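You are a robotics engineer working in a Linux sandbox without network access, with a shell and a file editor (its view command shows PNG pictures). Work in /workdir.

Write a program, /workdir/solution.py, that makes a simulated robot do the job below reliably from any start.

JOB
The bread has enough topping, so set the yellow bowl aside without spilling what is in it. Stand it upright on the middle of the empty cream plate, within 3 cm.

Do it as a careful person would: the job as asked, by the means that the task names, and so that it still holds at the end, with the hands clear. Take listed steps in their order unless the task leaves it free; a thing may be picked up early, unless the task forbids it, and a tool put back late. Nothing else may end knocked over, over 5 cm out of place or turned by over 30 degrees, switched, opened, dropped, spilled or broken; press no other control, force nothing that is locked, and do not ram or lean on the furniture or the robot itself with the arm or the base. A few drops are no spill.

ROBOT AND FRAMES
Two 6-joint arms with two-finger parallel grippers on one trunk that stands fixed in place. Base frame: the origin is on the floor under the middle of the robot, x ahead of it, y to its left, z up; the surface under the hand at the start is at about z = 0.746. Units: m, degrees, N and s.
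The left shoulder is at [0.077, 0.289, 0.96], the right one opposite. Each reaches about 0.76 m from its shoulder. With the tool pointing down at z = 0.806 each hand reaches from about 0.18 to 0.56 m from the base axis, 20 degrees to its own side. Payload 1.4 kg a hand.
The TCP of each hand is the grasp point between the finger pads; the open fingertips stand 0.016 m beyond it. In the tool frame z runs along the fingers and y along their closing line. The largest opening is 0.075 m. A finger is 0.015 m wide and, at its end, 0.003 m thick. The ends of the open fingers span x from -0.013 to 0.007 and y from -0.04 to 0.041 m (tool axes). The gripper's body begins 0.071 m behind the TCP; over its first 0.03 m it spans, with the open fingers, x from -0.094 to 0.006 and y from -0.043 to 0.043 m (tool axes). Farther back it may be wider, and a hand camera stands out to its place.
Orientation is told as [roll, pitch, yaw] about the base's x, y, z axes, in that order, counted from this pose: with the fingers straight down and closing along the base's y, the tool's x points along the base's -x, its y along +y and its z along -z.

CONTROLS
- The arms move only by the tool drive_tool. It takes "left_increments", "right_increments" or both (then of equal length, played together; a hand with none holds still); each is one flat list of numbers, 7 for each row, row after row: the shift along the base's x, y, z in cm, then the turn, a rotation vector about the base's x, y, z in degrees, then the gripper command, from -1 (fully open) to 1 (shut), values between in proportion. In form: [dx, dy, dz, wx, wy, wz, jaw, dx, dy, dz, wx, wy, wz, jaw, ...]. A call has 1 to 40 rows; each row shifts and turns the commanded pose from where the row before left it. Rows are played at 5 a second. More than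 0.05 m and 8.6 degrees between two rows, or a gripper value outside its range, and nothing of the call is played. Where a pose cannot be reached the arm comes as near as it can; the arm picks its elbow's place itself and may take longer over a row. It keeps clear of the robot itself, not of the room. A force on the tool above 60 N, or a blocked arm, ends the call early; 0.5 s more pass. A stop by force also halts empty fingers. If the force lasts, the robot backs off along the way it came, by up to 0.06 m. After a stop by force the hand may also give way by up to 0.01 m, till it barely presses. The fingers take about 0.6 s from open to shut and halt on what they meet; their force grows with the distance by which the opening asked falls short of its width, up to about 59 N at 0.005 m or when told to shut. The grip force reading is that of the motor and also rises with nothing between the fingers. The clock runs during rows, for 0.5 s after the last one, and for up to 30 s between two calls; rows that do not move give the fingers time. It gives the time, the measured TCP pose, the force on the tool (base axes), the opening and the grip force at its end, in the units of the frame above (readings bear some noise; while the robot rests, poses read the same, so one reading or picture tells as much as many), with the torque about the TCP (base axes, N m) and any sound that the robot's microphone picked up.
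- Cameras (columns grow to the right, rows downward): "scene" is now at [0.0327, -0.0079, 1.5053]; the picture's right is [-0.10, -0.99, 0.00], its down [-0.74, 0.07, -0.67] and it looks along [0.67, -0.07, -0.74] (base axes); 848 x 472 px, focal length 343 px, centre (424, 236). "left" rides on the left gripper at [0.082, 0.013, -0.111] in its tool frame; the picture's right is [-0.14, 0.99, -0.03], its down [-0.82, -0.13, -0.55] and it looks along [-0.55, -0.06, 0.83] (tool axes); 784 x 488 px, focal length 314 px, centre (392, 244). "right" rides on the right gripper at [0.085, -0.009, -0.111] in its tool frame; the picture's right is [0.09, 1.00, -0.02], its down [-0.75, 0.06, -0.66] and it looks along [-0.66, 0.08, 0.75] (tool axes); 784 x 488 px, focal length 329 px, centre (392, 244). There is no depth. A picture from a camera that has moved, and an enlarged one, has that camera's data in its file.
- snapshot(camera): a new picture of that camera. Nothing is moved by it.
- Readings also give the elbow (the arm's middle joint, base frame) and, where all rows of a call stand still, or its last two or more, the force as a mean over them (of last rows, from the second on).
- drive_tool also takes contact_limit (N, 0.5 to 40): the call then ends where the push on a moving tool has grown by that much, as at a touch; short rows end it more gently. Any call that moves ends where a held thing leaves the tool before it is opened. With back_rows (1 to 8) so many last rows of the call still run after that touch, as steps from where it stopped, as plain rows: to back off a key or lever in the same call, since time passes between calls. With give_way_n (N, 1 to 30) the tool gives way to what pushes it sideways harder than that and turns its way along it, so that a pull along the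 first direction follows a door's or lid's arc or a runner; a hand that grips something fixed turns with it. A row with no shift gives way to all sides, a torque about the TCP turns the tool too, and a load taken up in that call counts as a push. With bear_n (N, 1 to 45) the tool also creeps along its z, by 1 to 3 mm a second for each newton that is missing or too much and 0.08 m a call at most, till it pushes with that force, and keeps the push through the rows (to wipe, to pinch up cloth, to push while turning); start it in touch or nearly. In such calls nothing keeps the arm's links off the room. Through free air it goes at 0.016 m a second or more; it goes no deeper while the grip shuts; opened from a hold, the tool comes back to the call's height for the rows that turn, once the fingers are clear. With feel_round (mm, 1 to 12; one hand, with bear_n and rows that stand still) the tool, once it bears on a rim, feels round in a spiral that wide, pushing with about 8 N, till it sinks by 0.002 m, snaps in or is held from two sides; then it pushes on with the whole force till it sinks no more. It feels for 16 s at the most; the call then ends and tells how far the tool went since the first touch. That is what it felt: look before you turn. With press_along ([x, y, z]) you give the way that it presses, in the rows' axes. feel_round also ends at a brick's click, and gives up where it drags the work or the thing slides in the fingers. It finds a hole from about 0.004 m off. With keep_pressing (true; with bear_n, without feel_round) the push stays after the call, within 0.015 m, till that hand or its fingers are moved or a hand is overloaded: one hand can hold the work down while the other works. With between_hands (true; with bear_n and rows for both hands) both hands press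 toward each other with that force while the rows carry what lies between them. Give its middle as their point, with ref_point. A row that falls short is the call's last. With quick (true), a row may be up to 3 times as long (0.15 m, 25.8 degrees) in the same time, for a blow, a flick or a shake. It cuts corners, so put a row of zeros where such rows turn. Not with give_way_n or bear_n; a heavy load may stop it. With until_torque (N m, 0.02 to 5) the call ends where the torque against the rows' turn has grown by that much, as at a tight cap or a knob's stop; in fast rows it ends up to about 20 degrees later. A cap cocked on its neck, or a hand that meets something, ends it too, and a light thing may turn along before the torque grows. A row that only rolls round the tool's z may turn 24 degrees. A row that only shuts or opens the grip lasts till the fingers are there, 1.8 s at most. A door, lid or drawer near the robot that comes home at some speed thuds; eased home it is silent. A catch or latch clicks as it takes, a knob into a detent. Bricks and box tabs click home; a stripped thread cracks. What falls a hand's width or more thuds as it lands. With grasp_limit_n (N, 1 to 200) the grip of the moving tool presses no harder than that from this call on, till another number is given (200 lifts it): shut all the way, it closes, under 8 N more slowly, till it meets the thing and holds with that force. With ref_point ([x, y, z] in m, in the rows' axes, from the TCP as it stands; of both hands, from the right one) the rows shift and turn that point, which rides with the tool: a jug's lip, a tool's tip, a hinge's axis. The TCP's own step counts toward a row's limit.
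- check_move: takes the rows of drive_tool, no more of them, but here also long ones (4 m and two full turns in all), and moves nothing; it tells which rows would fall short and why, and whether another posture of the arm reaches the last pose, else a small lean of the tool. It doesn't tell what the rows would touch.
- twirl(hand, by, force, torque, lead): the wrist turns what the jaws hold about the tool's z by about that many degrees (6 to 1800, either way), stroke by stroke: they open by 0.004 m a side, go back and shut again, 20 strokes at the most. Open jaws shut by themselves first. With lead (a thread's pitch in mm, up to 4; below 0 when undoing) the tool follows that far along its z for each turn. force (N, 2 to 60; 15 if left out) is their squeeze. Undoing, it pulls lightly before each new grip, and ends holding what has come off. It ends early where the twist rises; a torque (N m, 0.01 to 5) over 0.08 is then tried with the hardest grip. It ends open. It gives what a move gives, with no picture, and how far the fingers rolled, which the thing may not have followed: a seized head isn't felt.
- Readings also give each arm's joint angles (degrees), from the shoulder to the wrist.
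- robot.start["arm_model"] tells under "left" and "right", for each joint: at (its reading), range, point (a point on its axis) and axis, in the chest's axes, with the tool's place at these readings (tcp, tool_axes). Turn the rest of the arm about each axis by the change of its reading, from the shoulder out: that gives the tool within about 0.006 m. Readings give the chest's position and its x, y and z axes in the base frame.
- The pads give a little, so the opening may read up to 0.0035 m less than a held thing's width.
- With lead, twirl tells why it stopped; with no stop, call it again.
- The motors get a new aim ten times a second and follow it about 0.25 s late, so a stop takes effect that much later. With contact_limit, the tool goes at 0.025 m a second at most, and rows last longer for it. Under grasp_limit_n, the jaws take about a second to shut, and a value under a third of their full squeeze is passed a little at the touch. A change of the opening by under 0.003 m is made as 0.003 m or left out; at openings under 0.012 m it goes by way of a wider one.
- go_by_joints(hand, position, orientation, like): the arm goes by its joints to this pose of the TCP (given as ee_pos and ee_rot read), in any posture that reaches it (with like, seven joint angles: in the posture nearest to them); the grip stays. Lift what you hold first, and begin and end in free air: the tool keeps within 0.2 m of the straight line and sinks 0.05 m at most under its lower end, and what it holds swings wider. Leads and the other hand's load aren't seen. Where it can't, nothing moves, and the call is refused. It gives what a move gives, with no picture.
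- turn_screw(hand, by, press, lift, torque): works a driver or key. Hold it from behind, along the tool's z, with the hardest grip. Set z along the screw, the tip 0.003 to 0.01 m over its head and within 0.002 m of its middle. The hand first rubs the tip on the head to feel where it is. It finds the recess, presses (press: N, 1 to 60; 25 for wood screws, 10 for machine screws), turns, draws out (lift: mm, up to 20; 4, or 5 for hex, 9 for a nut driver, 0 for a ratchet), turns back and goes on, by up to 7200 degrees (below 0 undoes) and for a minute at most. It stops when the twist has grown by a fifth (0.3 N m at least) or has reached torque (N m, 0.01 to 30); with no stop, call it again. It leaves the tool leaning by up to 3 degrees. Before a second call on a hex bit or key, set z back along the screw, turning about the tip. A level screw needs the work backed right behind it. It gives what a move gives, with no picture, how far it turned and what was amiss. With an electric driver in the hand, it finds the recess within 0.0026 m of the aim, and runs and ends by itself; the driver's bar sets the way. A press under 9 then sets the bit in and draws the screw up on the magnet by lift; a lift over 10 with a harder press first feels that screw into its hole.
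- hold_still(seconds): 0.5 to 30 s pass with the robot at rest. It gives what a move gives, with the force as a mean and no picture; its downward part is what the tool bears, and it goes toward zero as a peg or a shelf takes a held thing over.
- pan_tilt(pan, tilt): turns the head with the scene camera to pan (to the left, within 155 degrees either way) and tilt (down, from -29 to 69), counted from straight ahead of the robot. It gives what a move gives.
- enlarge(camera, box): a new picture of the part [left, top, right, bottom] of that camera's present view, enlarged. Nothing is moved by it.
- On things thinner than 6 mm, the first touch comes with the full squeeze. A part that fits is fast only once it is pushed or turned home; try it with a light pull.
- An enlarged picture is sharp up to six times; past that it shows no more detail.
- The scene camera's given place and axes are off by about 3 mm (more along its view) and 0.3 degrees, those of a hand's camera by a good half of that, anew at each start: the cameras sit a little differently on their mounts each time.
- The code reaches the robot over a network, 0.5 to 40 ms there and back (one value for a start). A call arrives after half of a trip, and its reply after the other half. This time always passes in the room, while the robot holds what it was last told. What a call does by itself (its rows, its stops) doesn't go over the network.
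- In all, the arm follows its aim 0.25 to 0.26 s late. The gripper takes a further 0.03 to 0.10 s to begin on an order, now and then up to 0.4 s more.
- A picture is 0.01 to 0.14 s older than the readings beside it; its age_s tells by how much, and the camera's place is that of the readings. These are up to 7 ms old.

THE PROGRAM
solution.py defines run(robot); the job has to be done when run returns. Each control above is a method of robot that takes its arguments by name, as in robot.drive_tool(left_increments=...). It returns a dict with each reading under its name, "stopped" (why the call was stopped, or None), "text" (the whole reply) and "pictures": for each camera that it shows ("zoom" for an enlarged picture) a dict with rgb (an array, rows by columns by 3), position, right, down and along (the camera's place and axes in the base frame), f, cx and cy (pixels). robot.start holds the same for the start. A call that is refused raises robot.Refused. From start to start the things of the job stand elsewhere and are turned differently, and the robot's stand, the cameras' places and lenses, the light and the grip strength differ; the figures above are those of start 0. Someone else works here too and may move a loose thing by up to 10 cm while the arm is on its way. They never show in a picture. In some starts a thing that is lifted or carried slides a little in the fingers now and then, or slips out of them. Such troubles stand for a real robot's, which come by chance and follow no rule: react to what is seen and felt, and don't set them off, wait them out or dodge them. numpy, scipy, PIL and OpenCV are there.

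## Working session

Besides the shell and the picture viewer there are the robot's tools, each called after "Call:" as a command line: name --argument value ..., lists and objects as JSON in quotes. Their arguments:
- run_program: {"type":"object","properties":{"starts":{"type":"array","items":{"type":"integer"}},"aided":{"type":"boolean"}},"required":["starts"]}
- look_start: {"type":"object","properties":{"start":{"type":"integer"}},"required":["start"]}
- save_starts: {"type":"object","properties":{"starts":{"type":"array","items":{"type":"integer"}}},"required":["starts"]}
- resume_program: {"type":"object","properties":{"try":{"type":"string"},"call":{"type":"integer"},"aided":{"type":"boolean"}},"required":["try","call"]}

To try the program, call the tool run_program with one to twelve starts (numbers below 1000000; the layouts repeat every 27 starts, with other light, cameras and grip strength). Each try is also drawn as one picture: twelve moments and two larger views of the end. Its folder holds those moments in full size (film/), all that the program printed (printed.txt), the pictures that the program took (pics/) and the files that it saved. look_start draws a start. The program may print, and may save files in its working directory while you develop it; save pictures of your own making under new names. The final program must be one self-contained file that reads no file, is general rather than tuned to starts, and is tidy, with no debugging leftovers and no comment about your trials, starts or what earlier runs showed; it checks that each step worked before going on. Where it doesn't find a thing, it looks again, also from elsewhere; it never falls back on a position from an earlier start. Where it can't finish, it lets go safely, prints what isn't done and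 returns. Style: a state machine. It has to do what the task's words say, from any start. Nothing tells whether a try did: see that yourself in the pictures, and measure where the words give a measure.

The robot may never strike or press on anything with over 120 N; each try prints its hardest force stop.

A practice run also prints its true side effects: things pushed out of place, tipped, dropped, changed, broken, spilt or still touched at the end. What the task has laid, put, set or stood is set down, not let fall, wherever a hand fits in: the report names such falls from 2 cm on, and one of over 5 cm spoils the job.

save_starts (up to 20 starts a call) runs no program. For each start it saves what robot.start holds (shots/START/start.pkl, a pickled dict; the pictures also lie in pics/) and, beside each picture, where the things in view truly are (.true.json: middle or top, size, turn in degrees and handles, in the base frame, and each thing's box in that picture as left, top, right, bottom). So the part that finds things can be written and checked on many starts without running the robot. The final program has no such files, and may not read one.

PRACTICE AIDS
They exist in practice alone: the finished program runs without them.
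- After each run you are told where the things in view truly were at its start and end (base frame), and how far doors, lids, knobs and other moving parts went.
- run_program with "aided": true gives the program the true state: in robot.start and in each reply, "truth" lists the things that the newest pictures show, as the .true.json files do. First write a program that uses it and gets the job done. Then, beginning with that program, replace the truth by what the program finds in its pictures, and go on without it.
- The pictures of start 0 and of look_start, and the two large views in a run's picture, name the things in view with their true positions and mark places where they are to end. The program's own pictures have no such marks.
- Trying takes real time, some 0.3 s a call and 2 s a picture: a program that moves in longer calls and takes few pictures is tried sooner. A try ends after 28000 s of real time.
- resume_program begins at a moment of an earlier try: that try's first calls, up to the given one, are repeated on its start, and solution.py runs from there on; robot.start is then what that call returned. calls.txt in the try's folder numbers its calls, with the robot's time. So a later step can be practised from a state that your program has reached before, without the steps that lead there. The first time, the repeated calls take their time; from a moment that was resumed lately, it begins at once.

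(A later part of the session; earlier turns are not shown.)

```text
left_ee_pos: [0.2458, 0.4487, 0.9804]
left_ee_rot: [0.2, 0.6, 0.3]
left_contact_force: [-2.7, -2.6, -1.5]
left_wrist_torque: [-0.03, 0.07, 0.04]
left_finger_gap: 0.075
left_grip_force: 0.1
left_joint angles: [-32.7, 0.7, 0.0, 104.0, 75.8, 90.5, -32.4]
left_elbow: [0.0789, 0.3119, 1.2239]
right_ee_pos: [0.2492, -0.4794, 0.9752]
right_ee_rot: [0.4, 0.8, 0.2]
right_contact_force: [0.2, -0.7, -1.4]
right_wrist_torque: [-0.04, -0.03, -0.03]
right_finger_gap: 0.075
right_grip_force: 0.1
right_joint angles: [-37.4, 5.5, 0.0, 100.0, 75.3, 90.1, -37.6]
right_elbow: [0.0962, -0.328, 1.223]
chest position: [-0.0001, 0.0001, 0.96]
chest axes: [[1.0, 0.0, 0.0], [0.0, 1.0, 0.0], [0.0, 0.0, 1.0]]
head pan, tilt: [0.0, 53.9] []
5.90 times; it has an f, cx and cy of its own {'position': array([ 2.9500e-02, -1.0000e-04,  1.4938e+00]), 'right': array([-9.e-04, -1.e+00,  0.e+00]), 'down': array([-8.081e-01,  7.000e-04, -5.891e-01]), 'along': array([ 5.891e-01, -5.000e-04, -8.081e-01]), 'f': 1843.0, 'cx': 258.8, 'cy': 212.4, 'age_s': 0.031, 'rgb': (472, 848, 3)} ['stopped', 'text', '5.90 times; it has an f, cx and cy of its own', 'truth', 'pictures']
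5.90 times; it has an f, cx and cy of its own {'position': array([ 2.9500e-02, -1.0000e-04,  1.4938e+00]), 'right': array([-9.e-04, -1.e+00,  0.e+00]), 'down': array([-8.081e-01,  7.000e-04, -5.891e-01]), 'along': array([ 5.891e-01, -5.000e-04, -8.081e-01]), 'f': 1843.0, 'cx': 801.6, 'cy': 407.1, 'age_s': 0.051, 'rgb': (472, 848, 3)} ['stopped', 'text', '5.90 times; it has an f, cx and cy of its own', 'truth', 'pictures']

start 11: the program ran to its end; ended at 4 s after 5 calls; force stops 0; side effects: none; picture: runs/003_start11/film.png
truly, at the start (base frame, m): yellow bowl middle [0.515, -0.135, 0.783], turned 15.0 degrees; plate middle [0.531, 0.13, 0.768], turned -71.0 degrees; chocolate chip middle [0.51, -0.118, 0.768], turned -44.0 degrees; chocolate chip middle [0.519, -0.127, 0.768], turned 12.0 degrees
truly, at the end (base frame, m): yellow bowl middle [0.515, -0.135, 0.783], turned 15.0 degrees; plate middle [0.531, 0.13, 0.768], turned -71.0 degrees
right_wrist_torque: [-0.01, 0.03, -0.06]
right_finger_gap: 0.075
right_grip_force: 0.1
right_joint angles: [-37.0, 4.9, 0.0, 99.1, 75.8, 90.5, -37.1]
right_elbow: [0.0941, -0.326, 1.2229]
left joints allow a turn about the tool's z of: [80.0, -160.0]
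right joints allow a turn about the tool's z of: [170.0, -80.0]
chest position: [-0.0, 0.0, 0.96]
chest axes: [[1.0, 0.0, 0.0], [0.0, 1.0, 0.0], [0.0, 0.0, 1.0]]
head pan, tilt: [21.4, 58.1] [] ['stopped', 'text', 'time', 'left_ee_pos', 'left_ee_rot', 'left_contact_force', 'left_wrist_torque', 'left_finger_gap', 'left_grip_force', 'left_joint angles', 'left_elbow', 'right_ee_pos', 'right_ee_rot', 'right_contact_force', 'right_wrist_torque', 'right_finger_gap', 'right_grip_force', 'right_joint angles', 'right_elbow', "left joints allow a turn about the tool's z of", "right joints allow a turn about the tool's z of", 'chest position', 'chest axes', 'head pan, tilt', 'truth', 'pictures']
time: 4.2
left_ee_pos: [0.2478, 0.447, 0.9807]
left_ee_rot: [0.0, 0.5, 0.2]
left_contact_force: [-1.7, -1.1, -0.2]
left_wrist_torque: [0.0, 0.05, 0.02]
left_finger_gap: 0.075
left_grip_force: 0.0
left_joint angles: [-32.3, 1.0, 0.0, 103.5, 75.9, 90.3, -32.0]
left_elbow: [0.081, 0.3131, 1.2239]
right_ee_pos: [0.2507, -0.4791, 0.9812]
right_ee_rot: [-0.4, 0.3, 0.0]
right_contact_force: [1.7, -0.8, 1.9]
right_wrist_torque: [0.01, 0.05, -0.02]
right_finger_gap: 0.075
right_grip_force: 0.1
right_joint angles: [-37.1, 4.9, 0.0, 99.2, 75.8, 90.5, -37.1]
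right_elbow: [0.0941, -0.326, 1.2229]
chest position: [-0.0, 0.0, 0.96]
chest axes: [[1.0, 0.0, 0.0], [0.0, 1.0, 0.0], [0.0, 0.0, 1.0]]
head pan, tilt: [-0.1, 54.0] []
5.90 times; it has an f, cx and cy of its own {'position': array([ 2.7100e-02, -1.0000e-04,  1.4969e+00]), 'right': array([-0.0012, -1.    ,  0.    ]), 'down': array([-0.8087,  0.001 , -0.5882]), 'along': array([ 5.882e-01, -7.000e-04, -8.087e-01]), 'f': 1890.3, 'cx': 134.9, 'cy': 182.9, 'age_s': 0.136, 'rgb': (472, 848, 3)} ['stopped', 'text', '5.90 times; it has an f, cx and cy of its own', 'truth', 'pictures']
5.90 times; it has an f, cx and cy of its own {'position': array([ 2.7100e-02, -1.0000e-04,  1.4969e+00]), 'right': array([-0.0012, -1.    ,  0.    ]), 'down': array([-0.8087,  0.001 , -0.5882]), 'along': array([ 5.882e-01, -7.000e-04, -8.087e-01]), 'f': 1890.3, 'cx': 707.2, 'cy': 194.7, 'age_s': 0.109, 'rgb': (472, 848, 3)} ['stopped', 'text', '5.90 times; it has an f, cx and cy of its own', 'truth', 'pictures']

start 12: the program ran to its end; ended at 4 s after 5 calls; force stops 0; side effects: none; picture: runs/003_start12/film.png
truly, at the start (base frame, m): yellow bowl middle [0.507, -0.279, 0.785], turned 9.0 degrees; plate middle [0.532, 0.157, 0.769], turned 163.0 degrees; chocolate chip middle [0.494, -0.298, 0.769], turned 74.0 degrees; chocolate chip middle [0.523, -0.315, 0.776], turned -28.0 degrees; chocolate chip middle [0.512, -0.307, 0.769], turned -87.0 degrees; chocolate chip middle [0.519, -0.307, 0.773], turned 80.0 degrees; chocolate chip middle [0.523, -0.299, 0.779], turned 165.0 degrees; chocolate chip middle [0.532, -0.303, 0.782], turned 73.0 degrees; chocolate chip middle [0.506, -0.283, 0.769], turned -80.0 degrees; chocolate chip middle [0.523, -0.295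, 0.769], turned -32.0 degrees; chocolate chip middle [0.519, -0.287, 0.769], turned 67.0 degrees; chocolate chip middle [0.534, -0.304, 0.772], turned -171.0 degrees; chocolate chip middle [0.535, -0.295, 0.769], turned -71.0 degrees; chocolate chip middle [0.531, -0.286, 0.772], turned -106.0 degrees; chocolate chip middle [0.528, -0.276, 0.769], turned -30.0 degrees; chocolate chip middle [0.54, -0.282, 0.77], turned 77.0 degrees
truly, at the end (base frame, m): yellow bowl middle [0.507, -0.279, 0.785], turned 9.0 degrees; plate middle [0.532, 0.157, 0.769], turned 163.0 degrees; chocolate chip middle [0.494, -0.298, 0.769], turned 74.0 degrees; chocolate chip middle [0.523, -0.315, 0.776], turned -28.0 degrees; chocolate chip middle [0.512, -0.307, 0.769], turned -87.0 degrees; chocolate chip middle [0.519, -0.307, 0.773], turned 80.0 degrees; chocolate chip middle [0.523, -0.299, 0.779], turned 165.0 degrees; chocolate chip middle [0.532, -0.303, 0.782], turned 73.0 degrees; chocolate chip middle [0.506, -0.283, 0.769], turned -80.0 degrees; chocolate chip middle [0.523, -0.295, 0.769], turned -32.0 degrees; chocolate chip middle [0.519, -0.287, 0.769], turned 67.0 degrees; chocolate chip middle [0.534, -0.304, 0.772], turned -171.0 degrees; chocolate chip middle [0.535, -0.295, 0.769], turned -71.0 degrees; chocolate chip middle [0.531, -0.286, 0.772], turned -106.0 degrees; chocolate chip middle [0.528, -0.276, 0.769], turned -30.0 degrees; chocolate chip middle [0.54, -0.282, 0.77], turned 77.0 degrees

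right_wrist_torque: [0.05, 0.02, 0.08]
right_finger_gap: 0.0749
right_grip_force: 0.0
right_joint angles: [-37.4, 4.7, 0.0, 99.0, 76.1, 90.5, -37.3]
right_elbow: [0.0929, -0.325, 1.2228]
left joints allow a turn about the tool's z of: [80.0, -160.0]
right joints allow a turn about the tool's z of: [170.0, -80.0]
chest position: [0.0003, 0.0001, 0.9598]
chest axes: [[1.0, 0.0, 0.0], [0.0, 1.0, 0.0], [0.0, 0.0, 1.0]]
head pan, tilt: [-17.8, 55.1] [] ['stopped', 'text', 'time', 'left_ee_pos', 'left_ee_rot', 'left_contact_force', 'left_wrist_torque', 'left_finger_gap', 'left_grip_force', 'left_joint angles', 'left_elbow', 'right_ee_pos', 'right_ee_rot', 'right_contact_force', 'right_wrist_torque', 'right_finger_gap', 'right_grip_force', 'right_joint angles', 'right_elbow', "left joints allow a turn about the tool's z of", "right joints allow a turn about the tool's z of", 'chest position', 'chest axes', 'head pan, tilt', 'truth', 'pictures']
time: 4.2
left_ee_pos: [0.2477, 0.4499, 0.9802]
left_ee_rot: [0.6, -0.1, 0.1]
left_contact_force: [-3.4, -1.5, -2.5]
left_wrist_torque: [0.09, 0.0, 0.04]
left_finger_gap: 0.0749
left_grip_force: 0.0
left_joint angles: [-32.7, 0.4, 0.0, 104.1, 75.0, 90.5, -32.5]
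left_elbow: [0.079, 0.312, 1.224]
right_ee_pos: [0.2495, -0.4801, 0.9829]
right_ee_rot: [-0.4, 0.0, -0.1]
right_contact_force: [-0.1, -0.6, 1.3]
right_wrist_torque: [0.01, 0.07, 0.01]
right_finger_gap: 0.0749
right_grip_force: 0.1
right_joint angles: [-37.4, 4.7, 0.0, 99.1, 76.0, 90.3, -37.3]
right_elbow: [0.0929, -0.325, 1.2228]
chest position: [0.0003, 0.0001, 0.9598]
chest axes: [[1.0, 0.0, 0.0], [0.0, 1.0, 0.0], [0.0, 0.0, 1.0]]
head pan, tilt: [-0.1, 54.1] []
5.90 times; it has an f, cx and cy of its own {'position': array([ 2.7100e-02, -2.0000e-04,  1.4968e+00]), 'right': array([-0.0017, -1.    ,  0.    ]), 'down': array([-0.8099,  0.0014, -0.5866]), 'along': array([ 0.5866, -0.001 , -0.8099]), 'f': 2164.9, 'cx': -272.2, 'cy': 165.2, 'age_s': 0.023, 'rgb': (472, 848, 3)} ['stopped', 'text', '5.90 times; it has an f, cx and cy of its own', 'truth', 'pictures']
5.90 times; it has an f, cx and cy of its own {'position': array([ 2.7100e-02, -2.0000e-04,  1.4968e+00]), 'right': array([-0.0017, -1.    ,  0.    ]), 'down': array([-0.8099,  0.0013, -0.5866]), 'along': array([ 0.5866, -0.001 , -0.8099]), 'f': 2164.9, 'cx': 813.4, 'cy': 194.7, 'age_s': 0.03, 'rgb': (472, 848, 3)} ['stopped', 'text', '5.90 times; it has an f, cx and cy of its own', 'truth', 'pictures']
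```

```bash
cd /workdir; mkdir -p data; for d in runs/00[23]_start*; do s=${d##*start}; cp $d/look.pkl data/look$s.pkl; done; python3 -c "
import pickle,numpy as np
from PIL import Image
for name,fn in (('yellow bowl','b'),('plate','p')):
    M=Image.new('RGB',(440*4,380*3))
    for s in range(12):
        d=pickle.load(open(f'data/look{s}.pkl','rb'))
        im=Image.fromarray(d[name]['pictures']['zoom']['rgb']).crop((204,46,644,426))
        M.paste(im,(440*(s%4),380*(s//4)))
    M.save(f'/tmp/{fn}.png')
d=pickle.load(open('data/look4.pkl','rb'));Image.fromarray(d['scene']['pictures']['scene']['rgb']).save('/tmp/s.png')
"
```

```text
(no output)
```

View /tmp/b.png

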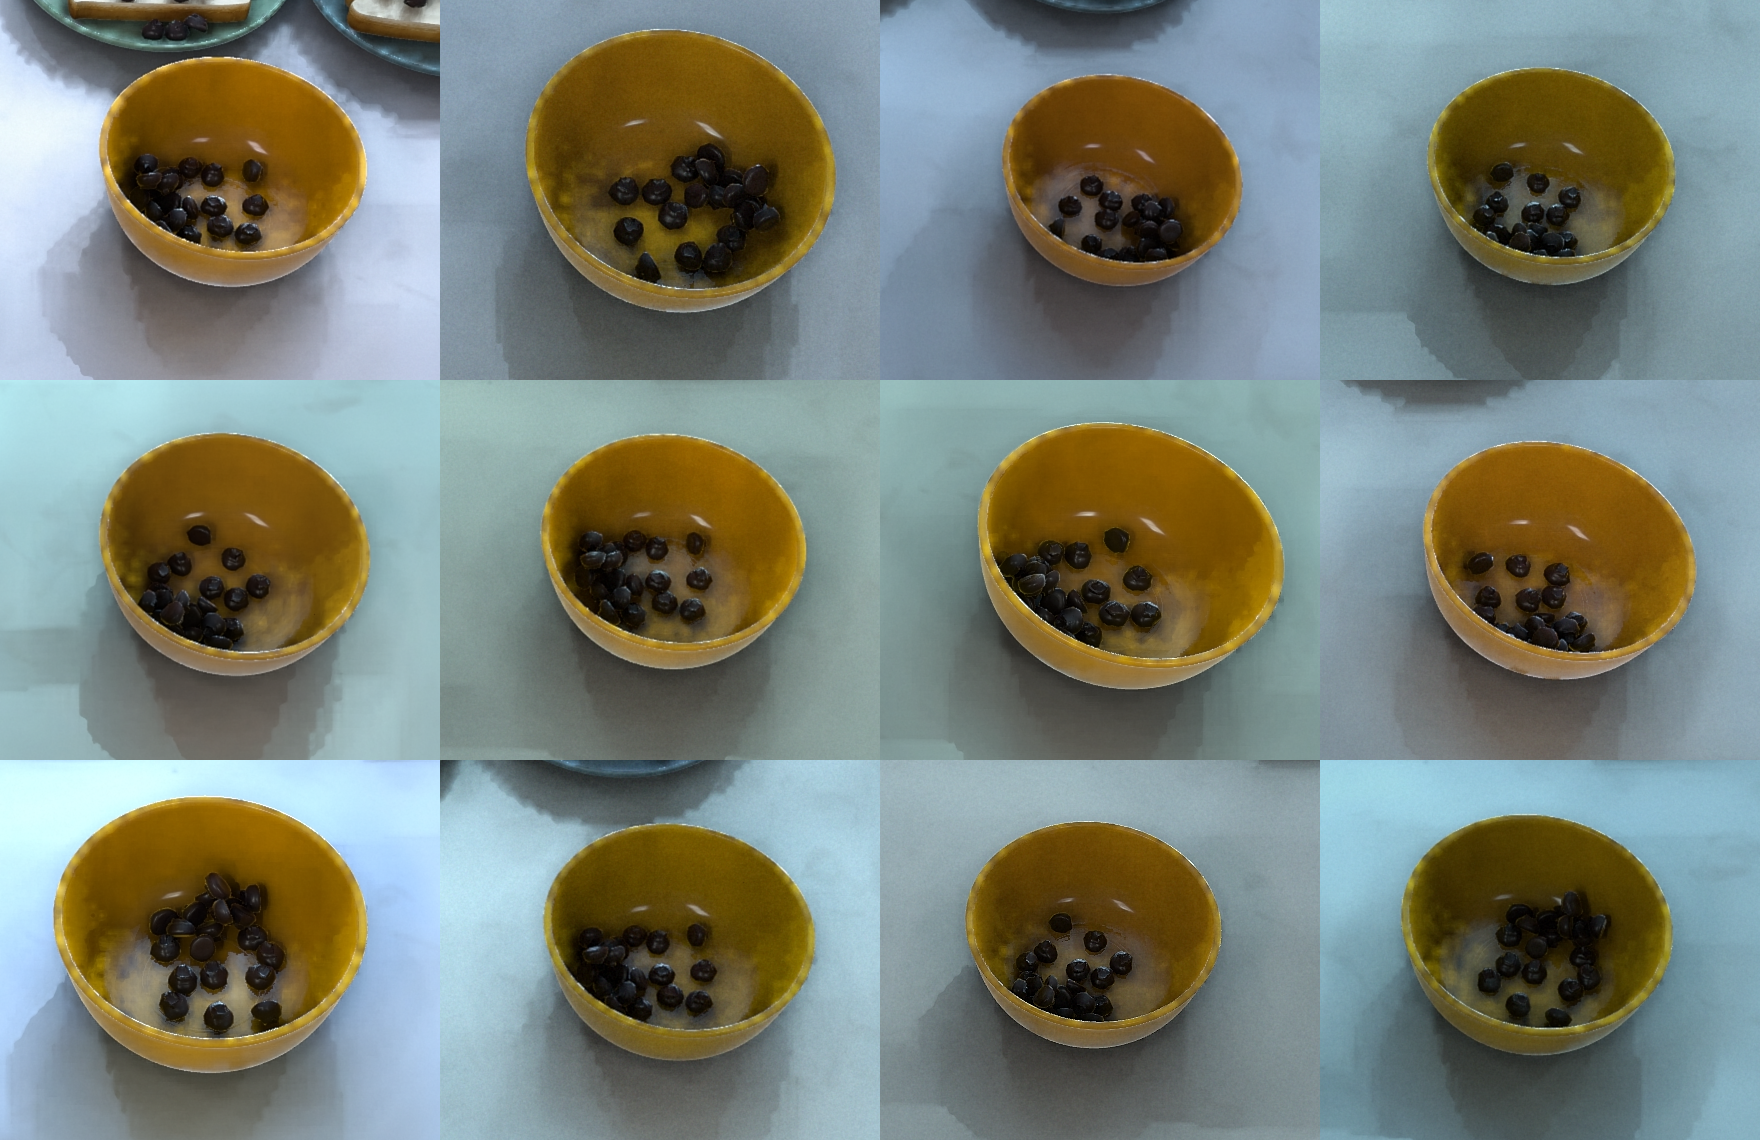

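View /tmp/p.png

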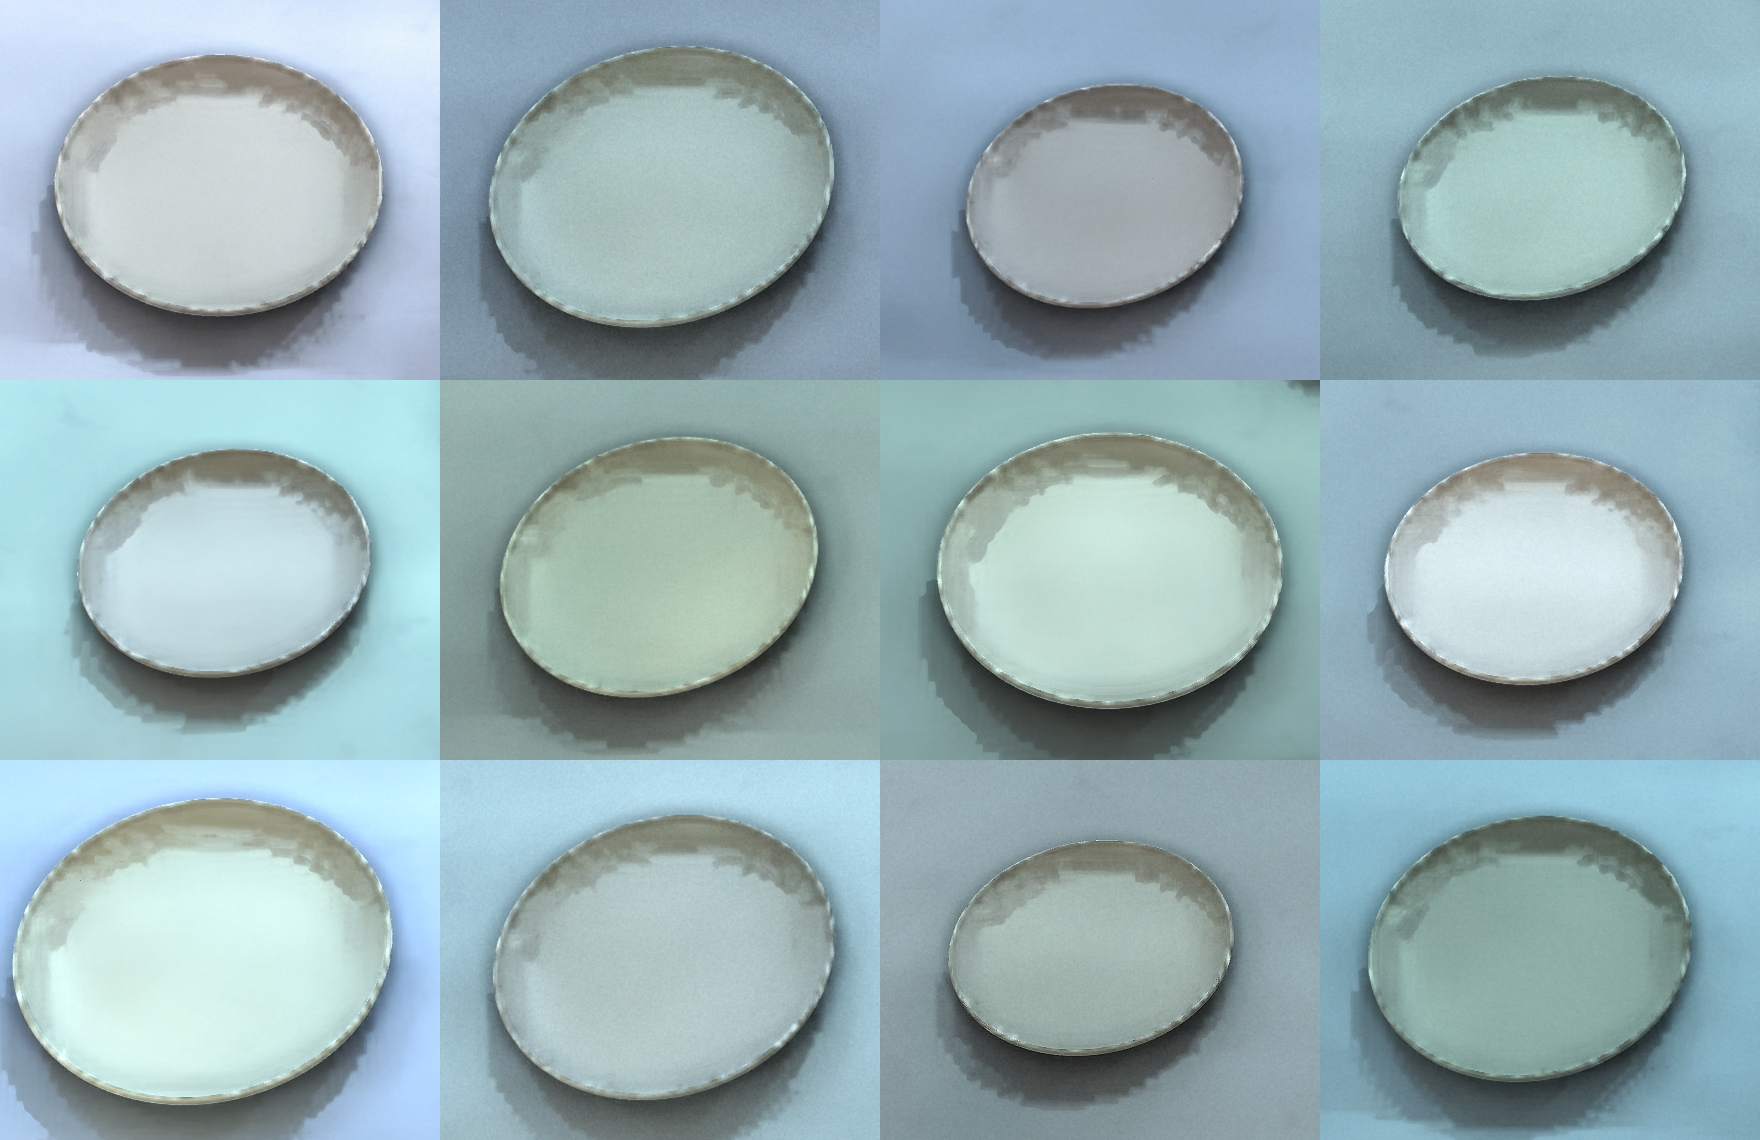

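View /tmp/s.png

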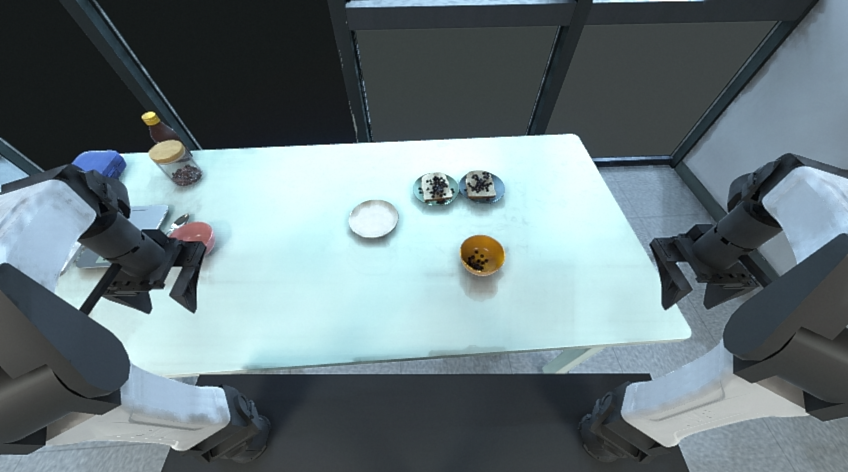

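```bash
cd /workdir; cat > dev/base.py <<'EOF'
import numpy as np, pickle
from scipy.spatial.transform import Rotation as Rot
R0=np.diag([-1.,1,-1])
np.set_printoptions(precision=4,suppress=True,linewidth=200)
LOG=open('log.txt','w')
def log(*a): print(*a,file=LOG,flush=True)
def pose(r,h): return np.array(r[h+'_ee_pos']),Rot.from_euler('xyz',r[h+'_ee_rot'],degrees=True).as_matrix()@R0
def proj(c,p):
    d=np.array(p)-c['position']; z=d@c['along']
    return np.array([c['cx']+c['f']*(d@c['right'])/z,c['cy']+c['f']*(d@c['down'])/z])
def thing(r,n):
    for t in r['truth']:
        if t['name']==n: return t
class H:
    def __init__(s,robot,h):
        s.robot=robot;s.h=h;s.p,s.R=pose(robot.start,h);s.jaw=-1
    def go(s,p=None,R=None,jaw=None,v=0.03,n=None,tag='',**kw):
        p=s.p if p is None else np.array(p,float);R=s.R if R is None else R
        if jaw is not None: s.jaw=jaw
        w=Rot.from_matrix(R@s.R.T).as_rotvec(degrees=True)
        n=n or int(max(1,np.ceil(np.linalg.norm(p-s.p)/v),np.ceil(np.linalg.norm(w)/7)))
        rows=[float(x) for _ in range(n) for x in (*((p-s.p)*100/n),*(w/n),s.jaw)]
        r=s.robot.drive_tool(**{s.h+'_increments':rows},**kw)
        s.p,s.R=p,R
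        s.show(r,tag);return r
    def show(s,r,tag):
        mp,mR=pose(r,s.h);s.mp,s.mR=mp,mR
        log(tag,r['time'],'p',mp,'err mm',((mp-s.p)*1000).round(1),'rot',Rot.from_matrix(mR@s.R.T).as_rotvec(degrees=True).round(1),'F',r[s.h+'_contact_force'],'T',r[s.h+'_wrist_torque'],'gap',r[s.h+'_finger_gap'],r[s.h+'_grip_force'],'q',np.round(r[s.h+'_joint angles']),r['stopped'] or '')
def grasp(c,az,slope,swing,side,r=0.054):
    az,slope,swing=np.radians([az,slope,swing])
    u=np.array([np.cos(az),np.sin(az),0]);up=np.array([0,0,1.])
    z=-np.cos(slope)*up-np.sin(slope)*u
    n=np.cos(slope)*u-np.sin(slope)*up
    y=side*n;x=np.cross(y,z)
    R=np.c_[x,y,z]@Rot.from_rotvec([0,swing,0]).as_matrix()
    return c+r*u,R
def zoom(robot,cam,c,p,w,h):
    u,v=proj(c,p);H_,W=c['rgb'].shape[:2]
    u=np.clip(u,w,W-w);v=np.clip(v,h,H_-h)
    return robot.enlarge(camera=cam,box=[int(u-w),int(v-h),int(u+w),int(v+h)])
EOF
cat dev/base.py - > solution.py <<'EOF'
def run(robot):
    L=H(robot,'left');A=H(robot,'right');out={}
    b=thing(robot.start,'yellow bowl');c=np.array(b['centre']);pl=np.array(thing(robot.start,'plate')['centre'])
    L.go([0.25,0.45,0.98],R0)
    robot.pan_tilt(pan=0,tilt=54)
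    sc=robot.snapshot(camera='scene')['pictures']['scene']
    R=Rot.from_euler('y',-45,degrees=True).as_matrix()@R0
    A.go([c[0]-0.14,c[1],0.90],R,tag='a');A.go([c[0]-0.14,c[1],0.81],tag='b');A.go(n=2);A.go(n=2)
    r=robot.snapshot(camera='right');out['side0']=r
    out['side']=zoom(robot,'right',r['pictures']['right'],c,130,80)
    A.go([c[0]-0.14,c[1],0.90])
    top=np.array([c[0],c[1],b['foot_top_z'][1]-0.006])
    az=np.degrees(np.arctan2(c[1]+0.3,c[0]-0.06))+170
    p,R=grasp(top,az,20,0,1,r=0.056)
    z=R[:,2]
    def look(k,p):
        out[k+'_h']=robot.snapshot(camera='right');out[k]=r=zoom(robot,'scene',sc,p,106,59)
        t=thing(r,'yellow bowl') or thing(out[k+'_h'],'yellow bowl');log('   ',k,t)
    A.go(p-0.07*z,R,jaw=0,tag='pre');look('pre',c)
    A.go(p,v=0.01,tag='in');A.go(n=2);look('in',c)
    A.go(jaw=1,tag='shut');A.go(n=2);look('shut',c)
    A.go(p+[0,0,0.05],v=0.01,tag='lift');A.go(n=3);look('lift',c)
    az=np.degrees(np.arctan2(pl[1]+0.3,pl[0]-0.06))+170
    p,R=grasp(np.r_[pl[:2],top[2]],az,20,0,1,r=0.056)
    A.go(p+[0,0,0.05],R,v=0.02,tag='carry');A.go(n=3);look('over',pl)
    for h in (0.03,0.025,0.02,0.016,0.012,0.008,0.004,0.0,-0.004):
        A.go(p+[0,0,h],v=0.005,tag=f'down{h}')
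    look('down',pl)
    A.go(jaw=0,tag='open');look('open',pl)
    A.go(p-0.07*R[:,2],v=0.01,tag='out');look('out',pl)
    pickle.dump(out,open('look.pkl','wb'))
EOF
```

```text
(no output)
```

Call:
run_program --starts '[0]' --aided true

```text
start 0: the program ran to its end; ended at 37 s after 46 calls; force stops 0; side effects: none; picture: runs/004_start0/film.png
truly, at the start (base frame, m): yellow bowl middle [0.645, -0.184, 0.771], turned 133.0 degrees; plate middle [0.603, 0.014, 0.756], turned -97.0 degrees; chocolate chip middle [0.651, -0.15, 0.769], turned -162.0 degrees; chocolate chip middle [0.652, -0.16, 0.765], turned -70.0 degrees; chocolate chip middle [0.65, -0.202, 0.755], turned 133.0 degrees
truly, at the end (base frame, m): yellow bowl middle [0.606, 0.024, 0.781], turned 164.0 degrees; plate middle [0.597, 0.014, 0.756], turned -94.0 degrees; chocolate chip middle [0.579, 0.021, 0.766], turned 176.0 degrees; chocolate chip middle [0.571, 0.038, 0.768], turned -116.0 degrees; chocolate chip middle [0.58, 0.033, 0.766], turned 27.0 degrees; chocolate chip middle [0.589, 0.031, 0.766], turned -40.0 degrees; chocolate chip middle [0.594, 0.021, 0.766], turned -138.0 degrees; chocolate chip middle [0.599, 0.009, 0.766], turned 160.0 degrees; chocolate chip middle [0.58, 0.044, 0.766], turned 99.0 degrees; chocolate chip middle [0.587, 0.042, 0.768], turned 29.0 degrees; chocolate chip middle [0.58, 0.058, 0.774], turned -123.0 degrees; chocolate chip middle [0.596, 0.037, 0.765], turned 33.0 degrees; chocolate chip middle [0.602, 0.029, 0.766], turned -24.0 degrees; chocolate chip middle [0.586, 0.052, 0.767], turned -39.0 degrees; chocolate chip middle [0.594, 0.048, 0.766], turned -61.0 degrees; chocolate chip middle [0.613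, 0.019, 0.766], turned -149.0 degrees
```

```bash
cd /workdir; d=$(ls -d runs/* | tail -1); echo $d; cat $d/log.txt; cp $d/look.pkl data/grasp0.pkl; python3 -c "
import pickle
from PIL import Image
d=pickle.load(open('data/grasp0.pkl','rb'))
M=Image.new('RGB',(848*2,488*3))
for i,k in enumerate(['side','pre_h','pre','lift_h','lift','down']):
    M.paste(Image.fromarray(list(d[k]['pictures'].values())[0]['rgb']),(848*(i%2),488*(i//2)))
M.save('/tmp/m.png')"
```

```text
runs/004_start0
 3.0 p [0.2476 0.451  0.9796] err mm [-2.4  1.  -0.4] rot [0.5 0.  0.4] F [-3.1, -3.7, -2.9] T [0.09, 0.0, 0.05] gap 0.075 0.1 q [-33.   1.   0. 104.  75.  90. -33.] 
a 6.3 p [ 0.5042 -0.1821  0.9037] err mm [-0.8  1.9  3.7] rot [ 0.5 -0.4  0.3] F [-3.0, -1.5, 1.7] T [-0.03, 0.11, 0.11] gap 0.075 0.0 q [ 18.  17.   0. 112.   7. 102.  13.] 
b 7.5 p [ 0.5064 -0.1818  0.8153] err mm [1.4 2.2 5.3] rot [ 0.5 -0.4  0.2] F [-0.2, 0.7, 2.6] T [-0.04, 0.1, 0.0] gap 0.075 0.0 q [ 18.  28.   0. 120. -12. 102.  13.] 
 8.4 p [ 0.5065 -0.1818  0.8143] err mm [1.5 2.2 4.3] rot [ 0.4 -0.4  0.1] F [-1.6, 1.3, 2.5] T [-0.01, 0.05, 0.0] gap 0.075 0.1 q [ 18.  28.   0. 120. -12. 102.  13.] 
 9.3 p [ 0.5065 -0.1818  0.8143] err mm [1.5 2.2 4.3] rot [ 0.4 -0.4  0.1] F [-0.7, 0.0, 1.4] T [-0.01, 0.05, -0.01] gap 0.075 0.1 q [ 18.  28.   0. 120. -12. 102.  13.] 
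 10.6 p [ 0.502  -0.1832  0.8932] err mm [-3.   0.8 -6.8] rot [0.1 0.5 0.2] F [-0.5, -0.2, -3.2] T [0.05, -0.04, 0.04] gap 0.075 0.0 q [ 18.  18.   0. 113.   6. 102.  13.] 
pre 13.9 p [ 0.5646 -0.1873  0.8582] err mm [-0.5 -1.6  2.4] rot [ 0.5 -0.4 -0.1] F [-8.8, -3.2, -0.3] T [0.08, -0.06, -0.05] gap 0.038 0.1 q [ 19.  44.   0.  75.  42.  96. -73.] 
    pre {'name': 'yellow bowl', 'centre': [0.645, -0.184, 0.771], 'size': [0.121, 0.119, 0.05], 'yaw': 133.0, 'tilt': 0, 'foot_top_z': [0.746, 0.796]}
in 15.9 p [ 0.5865 -0.1829  0.7914] err mm [-2.5  2.3  1.4] rot [0.2 0.  0.1] F [-3.4, 0.0, 0.9] T [-0.01, 0.08, -0.04] gap 0.038 0.1 q [ 19.  55.   0.  70.  35.  96. -73.] 
 16.9 p [ 0.5865 -0.1828  0.7915] err mm [-2.5  2.4  1.5] rot [0.2 0.  0.1] F [-4.8, 0.0, 1.3] T [0.02, 0.1, -0.04] gap 0.038 0.0 q [ 19.  55.   0.  70.  35.  96. -73.] 
    in {'name': 'yellow bowl', 'centre': [0.645, -0.184, 0.771], 'size': [0.121, 0.119, 0.05], 'yaw': 133.0, 'tilt': 0, 'foot_top_z': [0.746, 0.796]}
shut 17.9 p [ 0.5865 -0.1831  0.7914] err mm [-2.5  2.1  1.4] rot [0.3 0.1 0.1] F [-4.1, 0.2, 0.7] T [-0.01, 0.03, -0.05] gap 0.0044 59.0 q [ 19.  55.   0.  70.  35.  96. -74.] 
 18.8 p [ 0.5865 -0.1831  0.7914] err mm [-2.5  2.1  1.4] rot [0.3 0.1 0.1] F [-4.6, -0.7, 0.2] T [-0.06, 0.04, -0.03] gap 0.0044 59.0 q [ 19.  55.   0.  70.  35.  96. -74.] 
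    shut {'name': 'yellow bowl', 'centre': [0.646, -0.176, 0.778], 'size': [0.121, 0.119, 0.05], 'yaw': 143.0, 'tilt': 9, 'foot_top_z': [0.743, 0.814]}
lift 20.7 p [ 0.5821 -0.1852  0.8235] err mm [ -6.9  -0.  -16.5] rot [-0.3  2.   0.1] F [5.4, 2.3, -3.4] T [0.04, -0.03, -0.02] gap 0.0044 59.6 q [ 19.  53.   0.  66.  44.  96. -74.] 
 21.8 p [ 0.5821 -0.185   0.8239] err mm [ -6.9   0.2 -16.1] rot [-0.3  2.   0.1] F [1.3, 1.0, -2.4] T [0.0, 0.0, -0.03] gap 0.0044 58.5 q [ 19.  53.   0.  66.  44.  96. -74.] 
    lift {'name': 'yellow bowl', 'centre': [0.641, -0.177, 0.808], 'size': [0.121, 0.119, 0.05], 'yaw': 143.0, 'tilt': 8, 'foot_top_z': [0.775, 0.841]}
carry 24.4 p [ 0.5474 -0.0075  0.8369] err mm [-3.  -2.3 -3.1] rot [ 0.1  0.5 -0.3] F [-8.2, -6.5, -1.0] T [0.02, -0.02, -0.02] gap 0.0044 58.9 q [ 37.  61.   0.  49.  52.  95. -74.] 
 25.6 p [ 0.5473 -0.0072  0.8371] err mm [-3.1 -2.  -2.9] rot [ 0.1  0.5 -0.2] F [-5.8, -3.8, 0.0] T [-0.01, -0.03, -0.03] gap 0.0044 59.2 q [ 37.  61.   0.  49.  52.  95. -74.] 
    over {'name': 'yellow bowl', 'centre': [0.602, 0.017, 0.822], 'size': [0.121, 0.119, 0.05], 'yaw': 161.0, 'tilt': 9, 'foot_top_z': [0.786, 0.857]}
down0.03 27.2 p [ 0.5484 -0.006   0.8236] err mm [-2.  -0.8  3.6] rot [ 0.2  0.3 -0.1] F [3.1, 2.6, 0.9] T [-0.07, 0.08, -0.01] gap 0.0044 59.8 q [ 37.  62.   0.  50.  49.  95. -74.] 
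down0.025 28.1 p [ 0.5483 -0.0061  0.818 ] err mm [-2.1 -0.9  3. ] rot [ 0.2  0.4 -0.1] F [0.5, 0.5, 1.1] T [-0.06, 0.06, 0.0] gap 0.0044 58.6 q [ 37.  62.   0.  51.  48.  95. -74.] 
down0.02 29.1 p [ 0.5483 -0.0064  0.812 ] err mm [-2.1 -1.2  2. ] rot [ 0.   0.5 -0.1] F [-5.1, -4.2, 0.6] T [-0.04, 0.02, -0.01] gap 0.0044 58.9 q [ 37.  62.   0.  51.  48.  95. -74.] 
down0.016 29.8 p [ 0.5488 -0.0055  0.8092] err mm [-1.6 -0.3  3.2] rot [ 0.2  0.3 -0.1] F [0.7, -1.1, 0.6] T [-0.06, 0.09, 0.01] gap 0.0044 59.0 q [ 37.  62.   0.  52.  47.  95. -74.] 
down0.012 30.6 p [ 0.5488 -0.0059  0.8035] err mm [-1.6 -0.7  1.5] rot [ 0.1  0.4 -0.1] F [-1.3, -1.4, 0.9] T [-0.03, 0.07, -0.05] gap 0.0044 58.9 q [ 37.  63.   0.  52.  46.  95. -74.] 
down0.008 31.3 p [ 0.5489 -0.0055  0.8006] err mm [-1.5 -0.3  2.6] rot [ 0.2  0.4 -0.1] F [-2.2, -1.6, 1.7] T [-0.04, 0.05, -0.02] gap 0.0044 58.8 q [ 37.  63.   0.  52.  46.  95. -74.] 
down0.004 32.0 p [ 0.5511 -0.0038  0.8001] err mm [0.7 1.4 6.1] rot [ 0.6 -0.2 -0.1] F [1.7, 1.1, 1.8] T [-0.04, 0.07, -0.04] gap 0.0044 58.9 q [ 37.  63.   0.  52.  44.  95. -74.] 
down0.0 32.8 p [ 0.5511 -0.003   0.7994] err mm [0.7 2.2 9.4] rot [ 0.7 -0.4 -0. ] F [-5.7, -3.2, 2.9] T [0.03, 0.12, 0.01] gap 0.0044 58.9 q [ 37.  63.   0.  53.  44.  95. -74.] 
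down-0.004 33.5 p [ 0.5537 -0.0018  0.799 ] err mm [ 3.3  3.4 13. ] rot [ 1.1 -1.1 -0.1] F [-2.5, -1.9, 2.9] T [0.03, 0.08, -0.03] gap 0.0042 59.3 q [ 37.  63.   0.  53.  43.  95. -74.] 
    down {'name': 'yellow bowl', 'centre': [0.609, 0.022, 0.786], 'size': [0.121, 0.119, 0.05], 'yaw': 161.0, 'tilt': 11, 'foot_top_z': [0.748, 0.825]}
open 34.5 p [ 0.5527 -0.0031  0.7936] err mm [2.3 2.1 7.6] rot [ 0.9 -0.7 -0.1] F [-1.4, -0.8, 1.1] T [0.01, 0.0, 0.03] gap 0.0374 0.1 q [ 37.  64.   0.  53.  43.  96. -74.] 
    open {'name': 'yellow bowl', 'centre': [0.614, 0.022, 0.781], 'size': [0.121, 0.119, 0.05], 'yaw': 159.0, 'tilt': 0, 'foot_top_z': [0.757, 0.806]}
out 36.7 p [ 0.5294 -0.0129  0.8479] err mm [ 1.5  0.5 -7.9] rot [0.2 0.3 0.1] F [5.3, 3.5, -0.6] T [0.05, -0.02, 0.05] gap 0.0374 0.0 q [ 38.  54.   0.  59.  48.  96. -73.] 
    out {'name': 'yellow bowl', 'centre': [0.606, 0.024, 0.781], 'size': [0.121, 0.119, 0.05], 'yaw': 164.0, 'tilt': 0, 'foot_top_z': [0.757, 0.806]}
```

View /tmp/m.png

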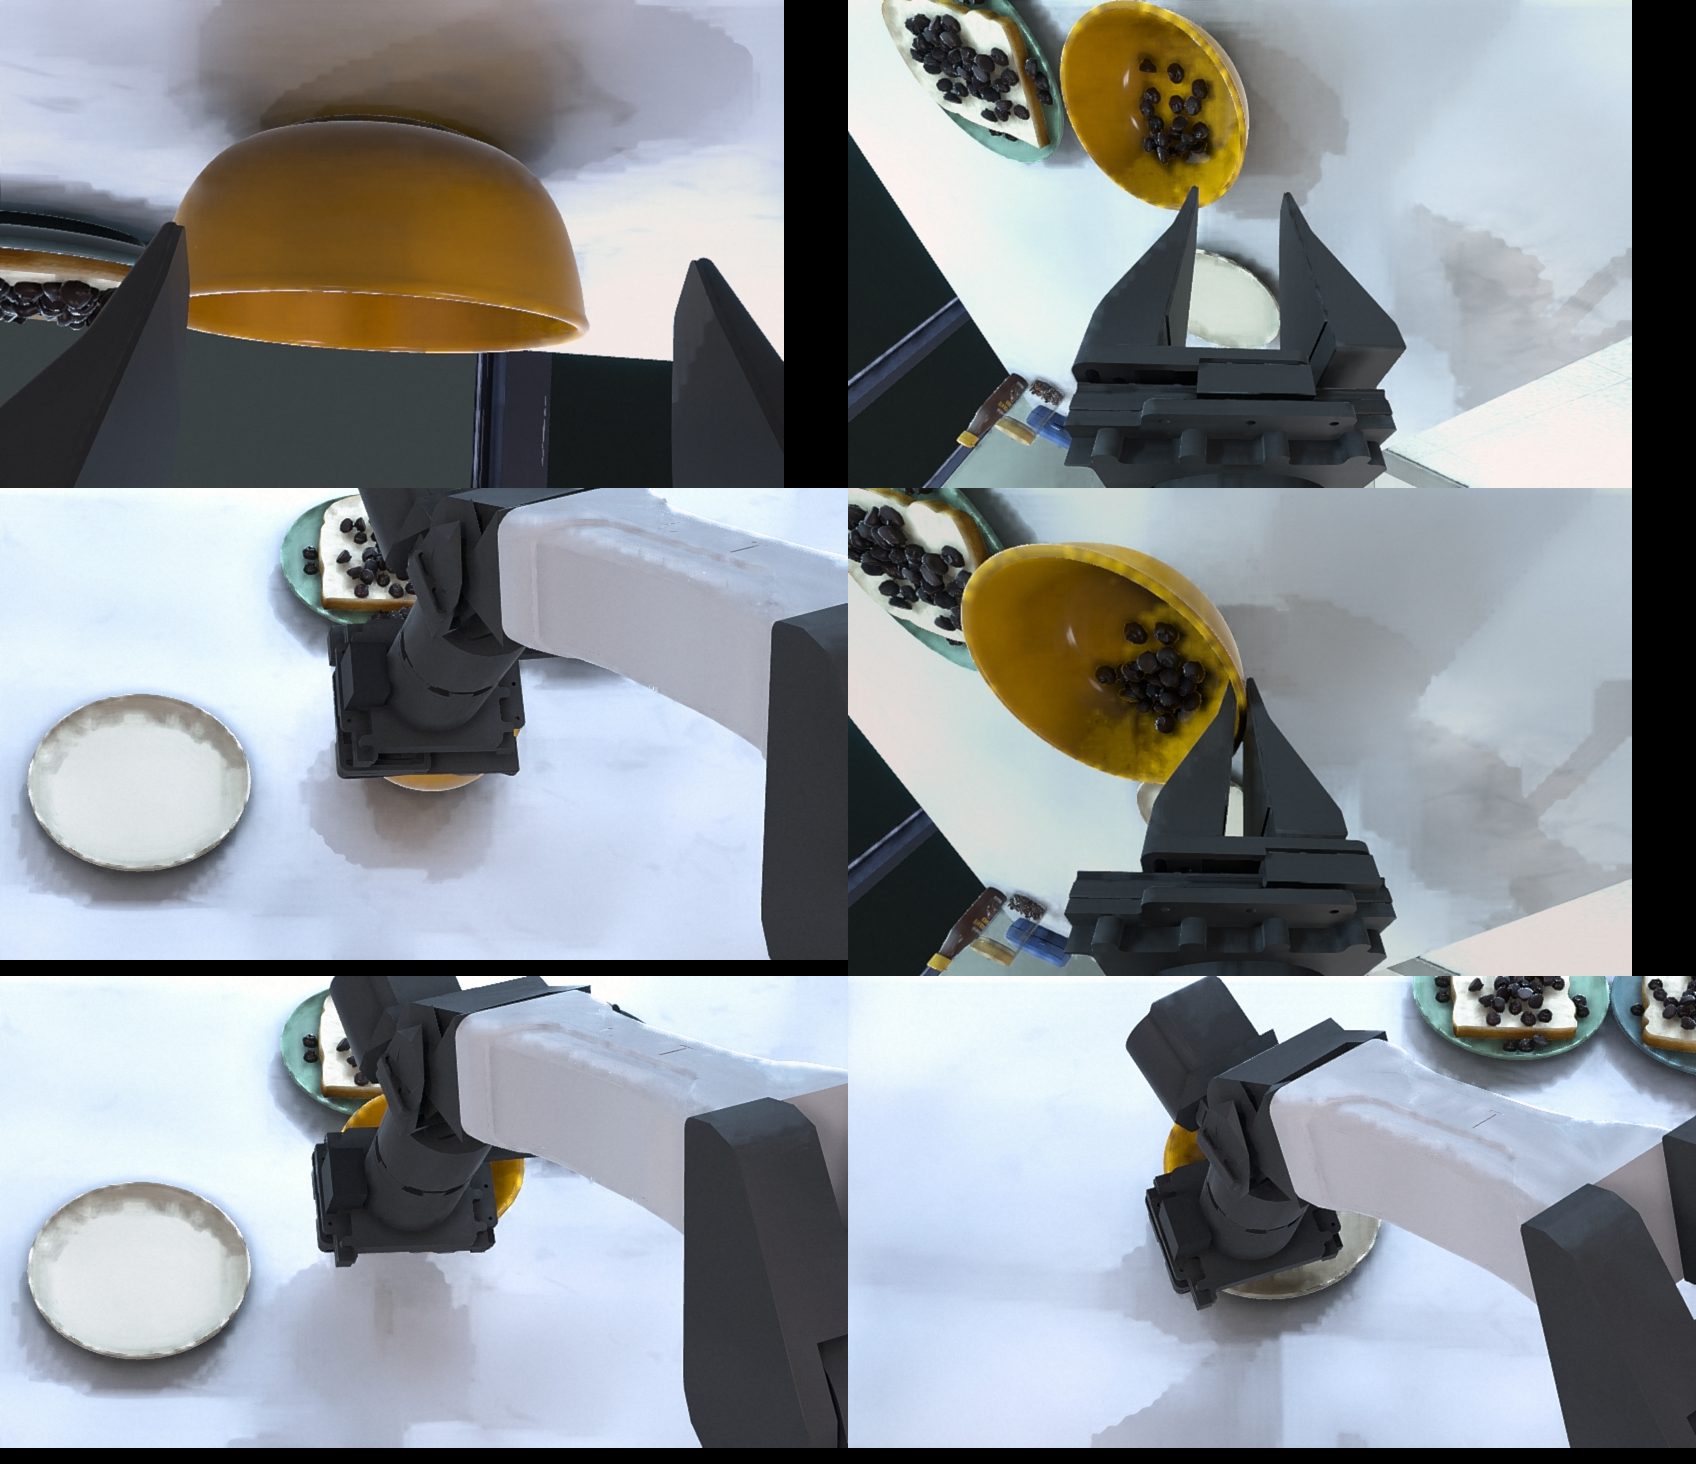

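```bash
cd /workdir; cat > dev/prof.py <<'EOF'
import pickle,numpy as np,cv2
from scipy.optimize import least_squares
from scipy.interpolate import PchipInterpolator as PI
from scipy.spatial.transform import Rotation as Rot
from PIL import Image
np.set_printoptions(precision=4,suppress=True,linewidth=200)
d=pickle.load(open('data/grasp0.pkl','rb'))
def yel(rgb):
    f=cv2.GaussianBlur(rgb.astype(np.float32),(0,0),0.8)
    R,G,B=f[...,0],f[...,1],f[...,2]
    m=(R+G)/2
    return (m-B)/(m+12)
M=Image.new('RGB',(784*2,488*3))
for i,k in enumerate(['side','over_h','out_h']):
    im=list(d[k]['pictures'].values())[0]['rgb']
    M.paste(Image.fromarray(im),(0,488*i))
    M.paste(Image.fromarray(cv2.applyColorMap(np.clip((yel(im)+0.2)*210,0,255).astype(np.uint8),cv2.COLORMAP_TURBO)[...,::-1]),(784,488*i))
M.save('/tmp/m.png')
R0=np.diag([-1.,1,-1])
for s in range(14):
    r=pickle.load(open(f'shots/{s}/start.pkl','rb'))
    o=[]
    for h in('left','right'):
        p,R=np.array(r[h+'_ee_pos']),Rot.from_euler('xyz',r[h+'_ee_rot'],degrees=True).as_matrix()@R0
        c=r['pictures'][h];o+=[(R.T@(c['position']-p)).round(3),(R.T@c['along']).round(2),c['f']]
    print(s,*o)
EOF
python3 dev/prof.py
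```

```text
0 [ 0.081  0.013 -0.11 ] [-0.55 -0.06  0.83] 314.5 [ 0.086 -0.009 -0.112] [-0.66  0.08  0.75] 328.9
1 [ 0.076  0.013 -0.109] [-0.55 -0.05  0.84] 324.9 [ 0.078 -0.007 -0.109] [-0.66  0.07  0.75] 319.1
2 [ 0.087  0.002 -0.112] [-0.55 -0.03  0.83] 398.2 [ 0.085 -0.01  -0.108] [-0.6   0.07  0.8 ] 327.8
3 [ 0.084  0.005 -0.109] [-0.54 -0.08  0.84] 357.6 [ 0.082 -0.009 -0.107] [-0.55  0.04  0.84] 366.6
4 [ 0.082  0.011 -0.111] [-0.6  -0.1   0.79] 374.6 [ 0.081 -0.005 -0.11 ] [-0.66  0.12  0.74] 373.8
5 [ 0.083  0.004 -0.111] [-0.57 -0.    0.82] 329.8 [ 0.079 -0.011 -0.109] [-0.61  0.11  0.78] 349.3
6 [ 0.081  0.011 -0.11 ] [-0.56 -0.09  0.82] 318.5 [ 0.084 -0.003 -0.113] [-0.59  0.03  0.81] 325.3
7 [ 0.081  0.01  -0.107] [-0.56 -0.1   0.82] 358.3 [ 0.079 -0.003 -0.107] [-0.55  0.08  0.83] 366.4
8 [ 0.074  0.011 -0.106] [-0.66 -0.05  0.75] 357.8 [ 0.082 -0.005 -0.111] [-0.61  0.1   0.79] 317.5
9 [ 0.082  0.005 -0.111] [-0.62 -0.06  0.78] 379.8 [ 0.083 -0.006 -0.108] [-0.61  0.09  0.78] 324.5
10 [ 0.075  0.007 -0.106] [-0.62 -0.03  0.78] 382.3 [ 0.081 -0.009 -0.112] [-0.64  0.06  0.77] 341.1
11 [ 0.083  0.008 -0.11 ] [-0.64 -0.03  0.77] 315.6 [ 0.084 -0.005 -0.111] [-0.67  0.05  0.74] 372.4
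12 [ 0.079  0.004 -0.109] [-0.62  0.    0.79] 395.1 [ 0.081 -0.006 -0.111] [-0.56  0.12  0.82] 320.3
13 [ 0.087  0.003 -0.111] [-0.59 -0.03  0.81] 354.6 [ 0.08  -0.006 -0.112] [-0.6   0.12  0.79] 390.2
```

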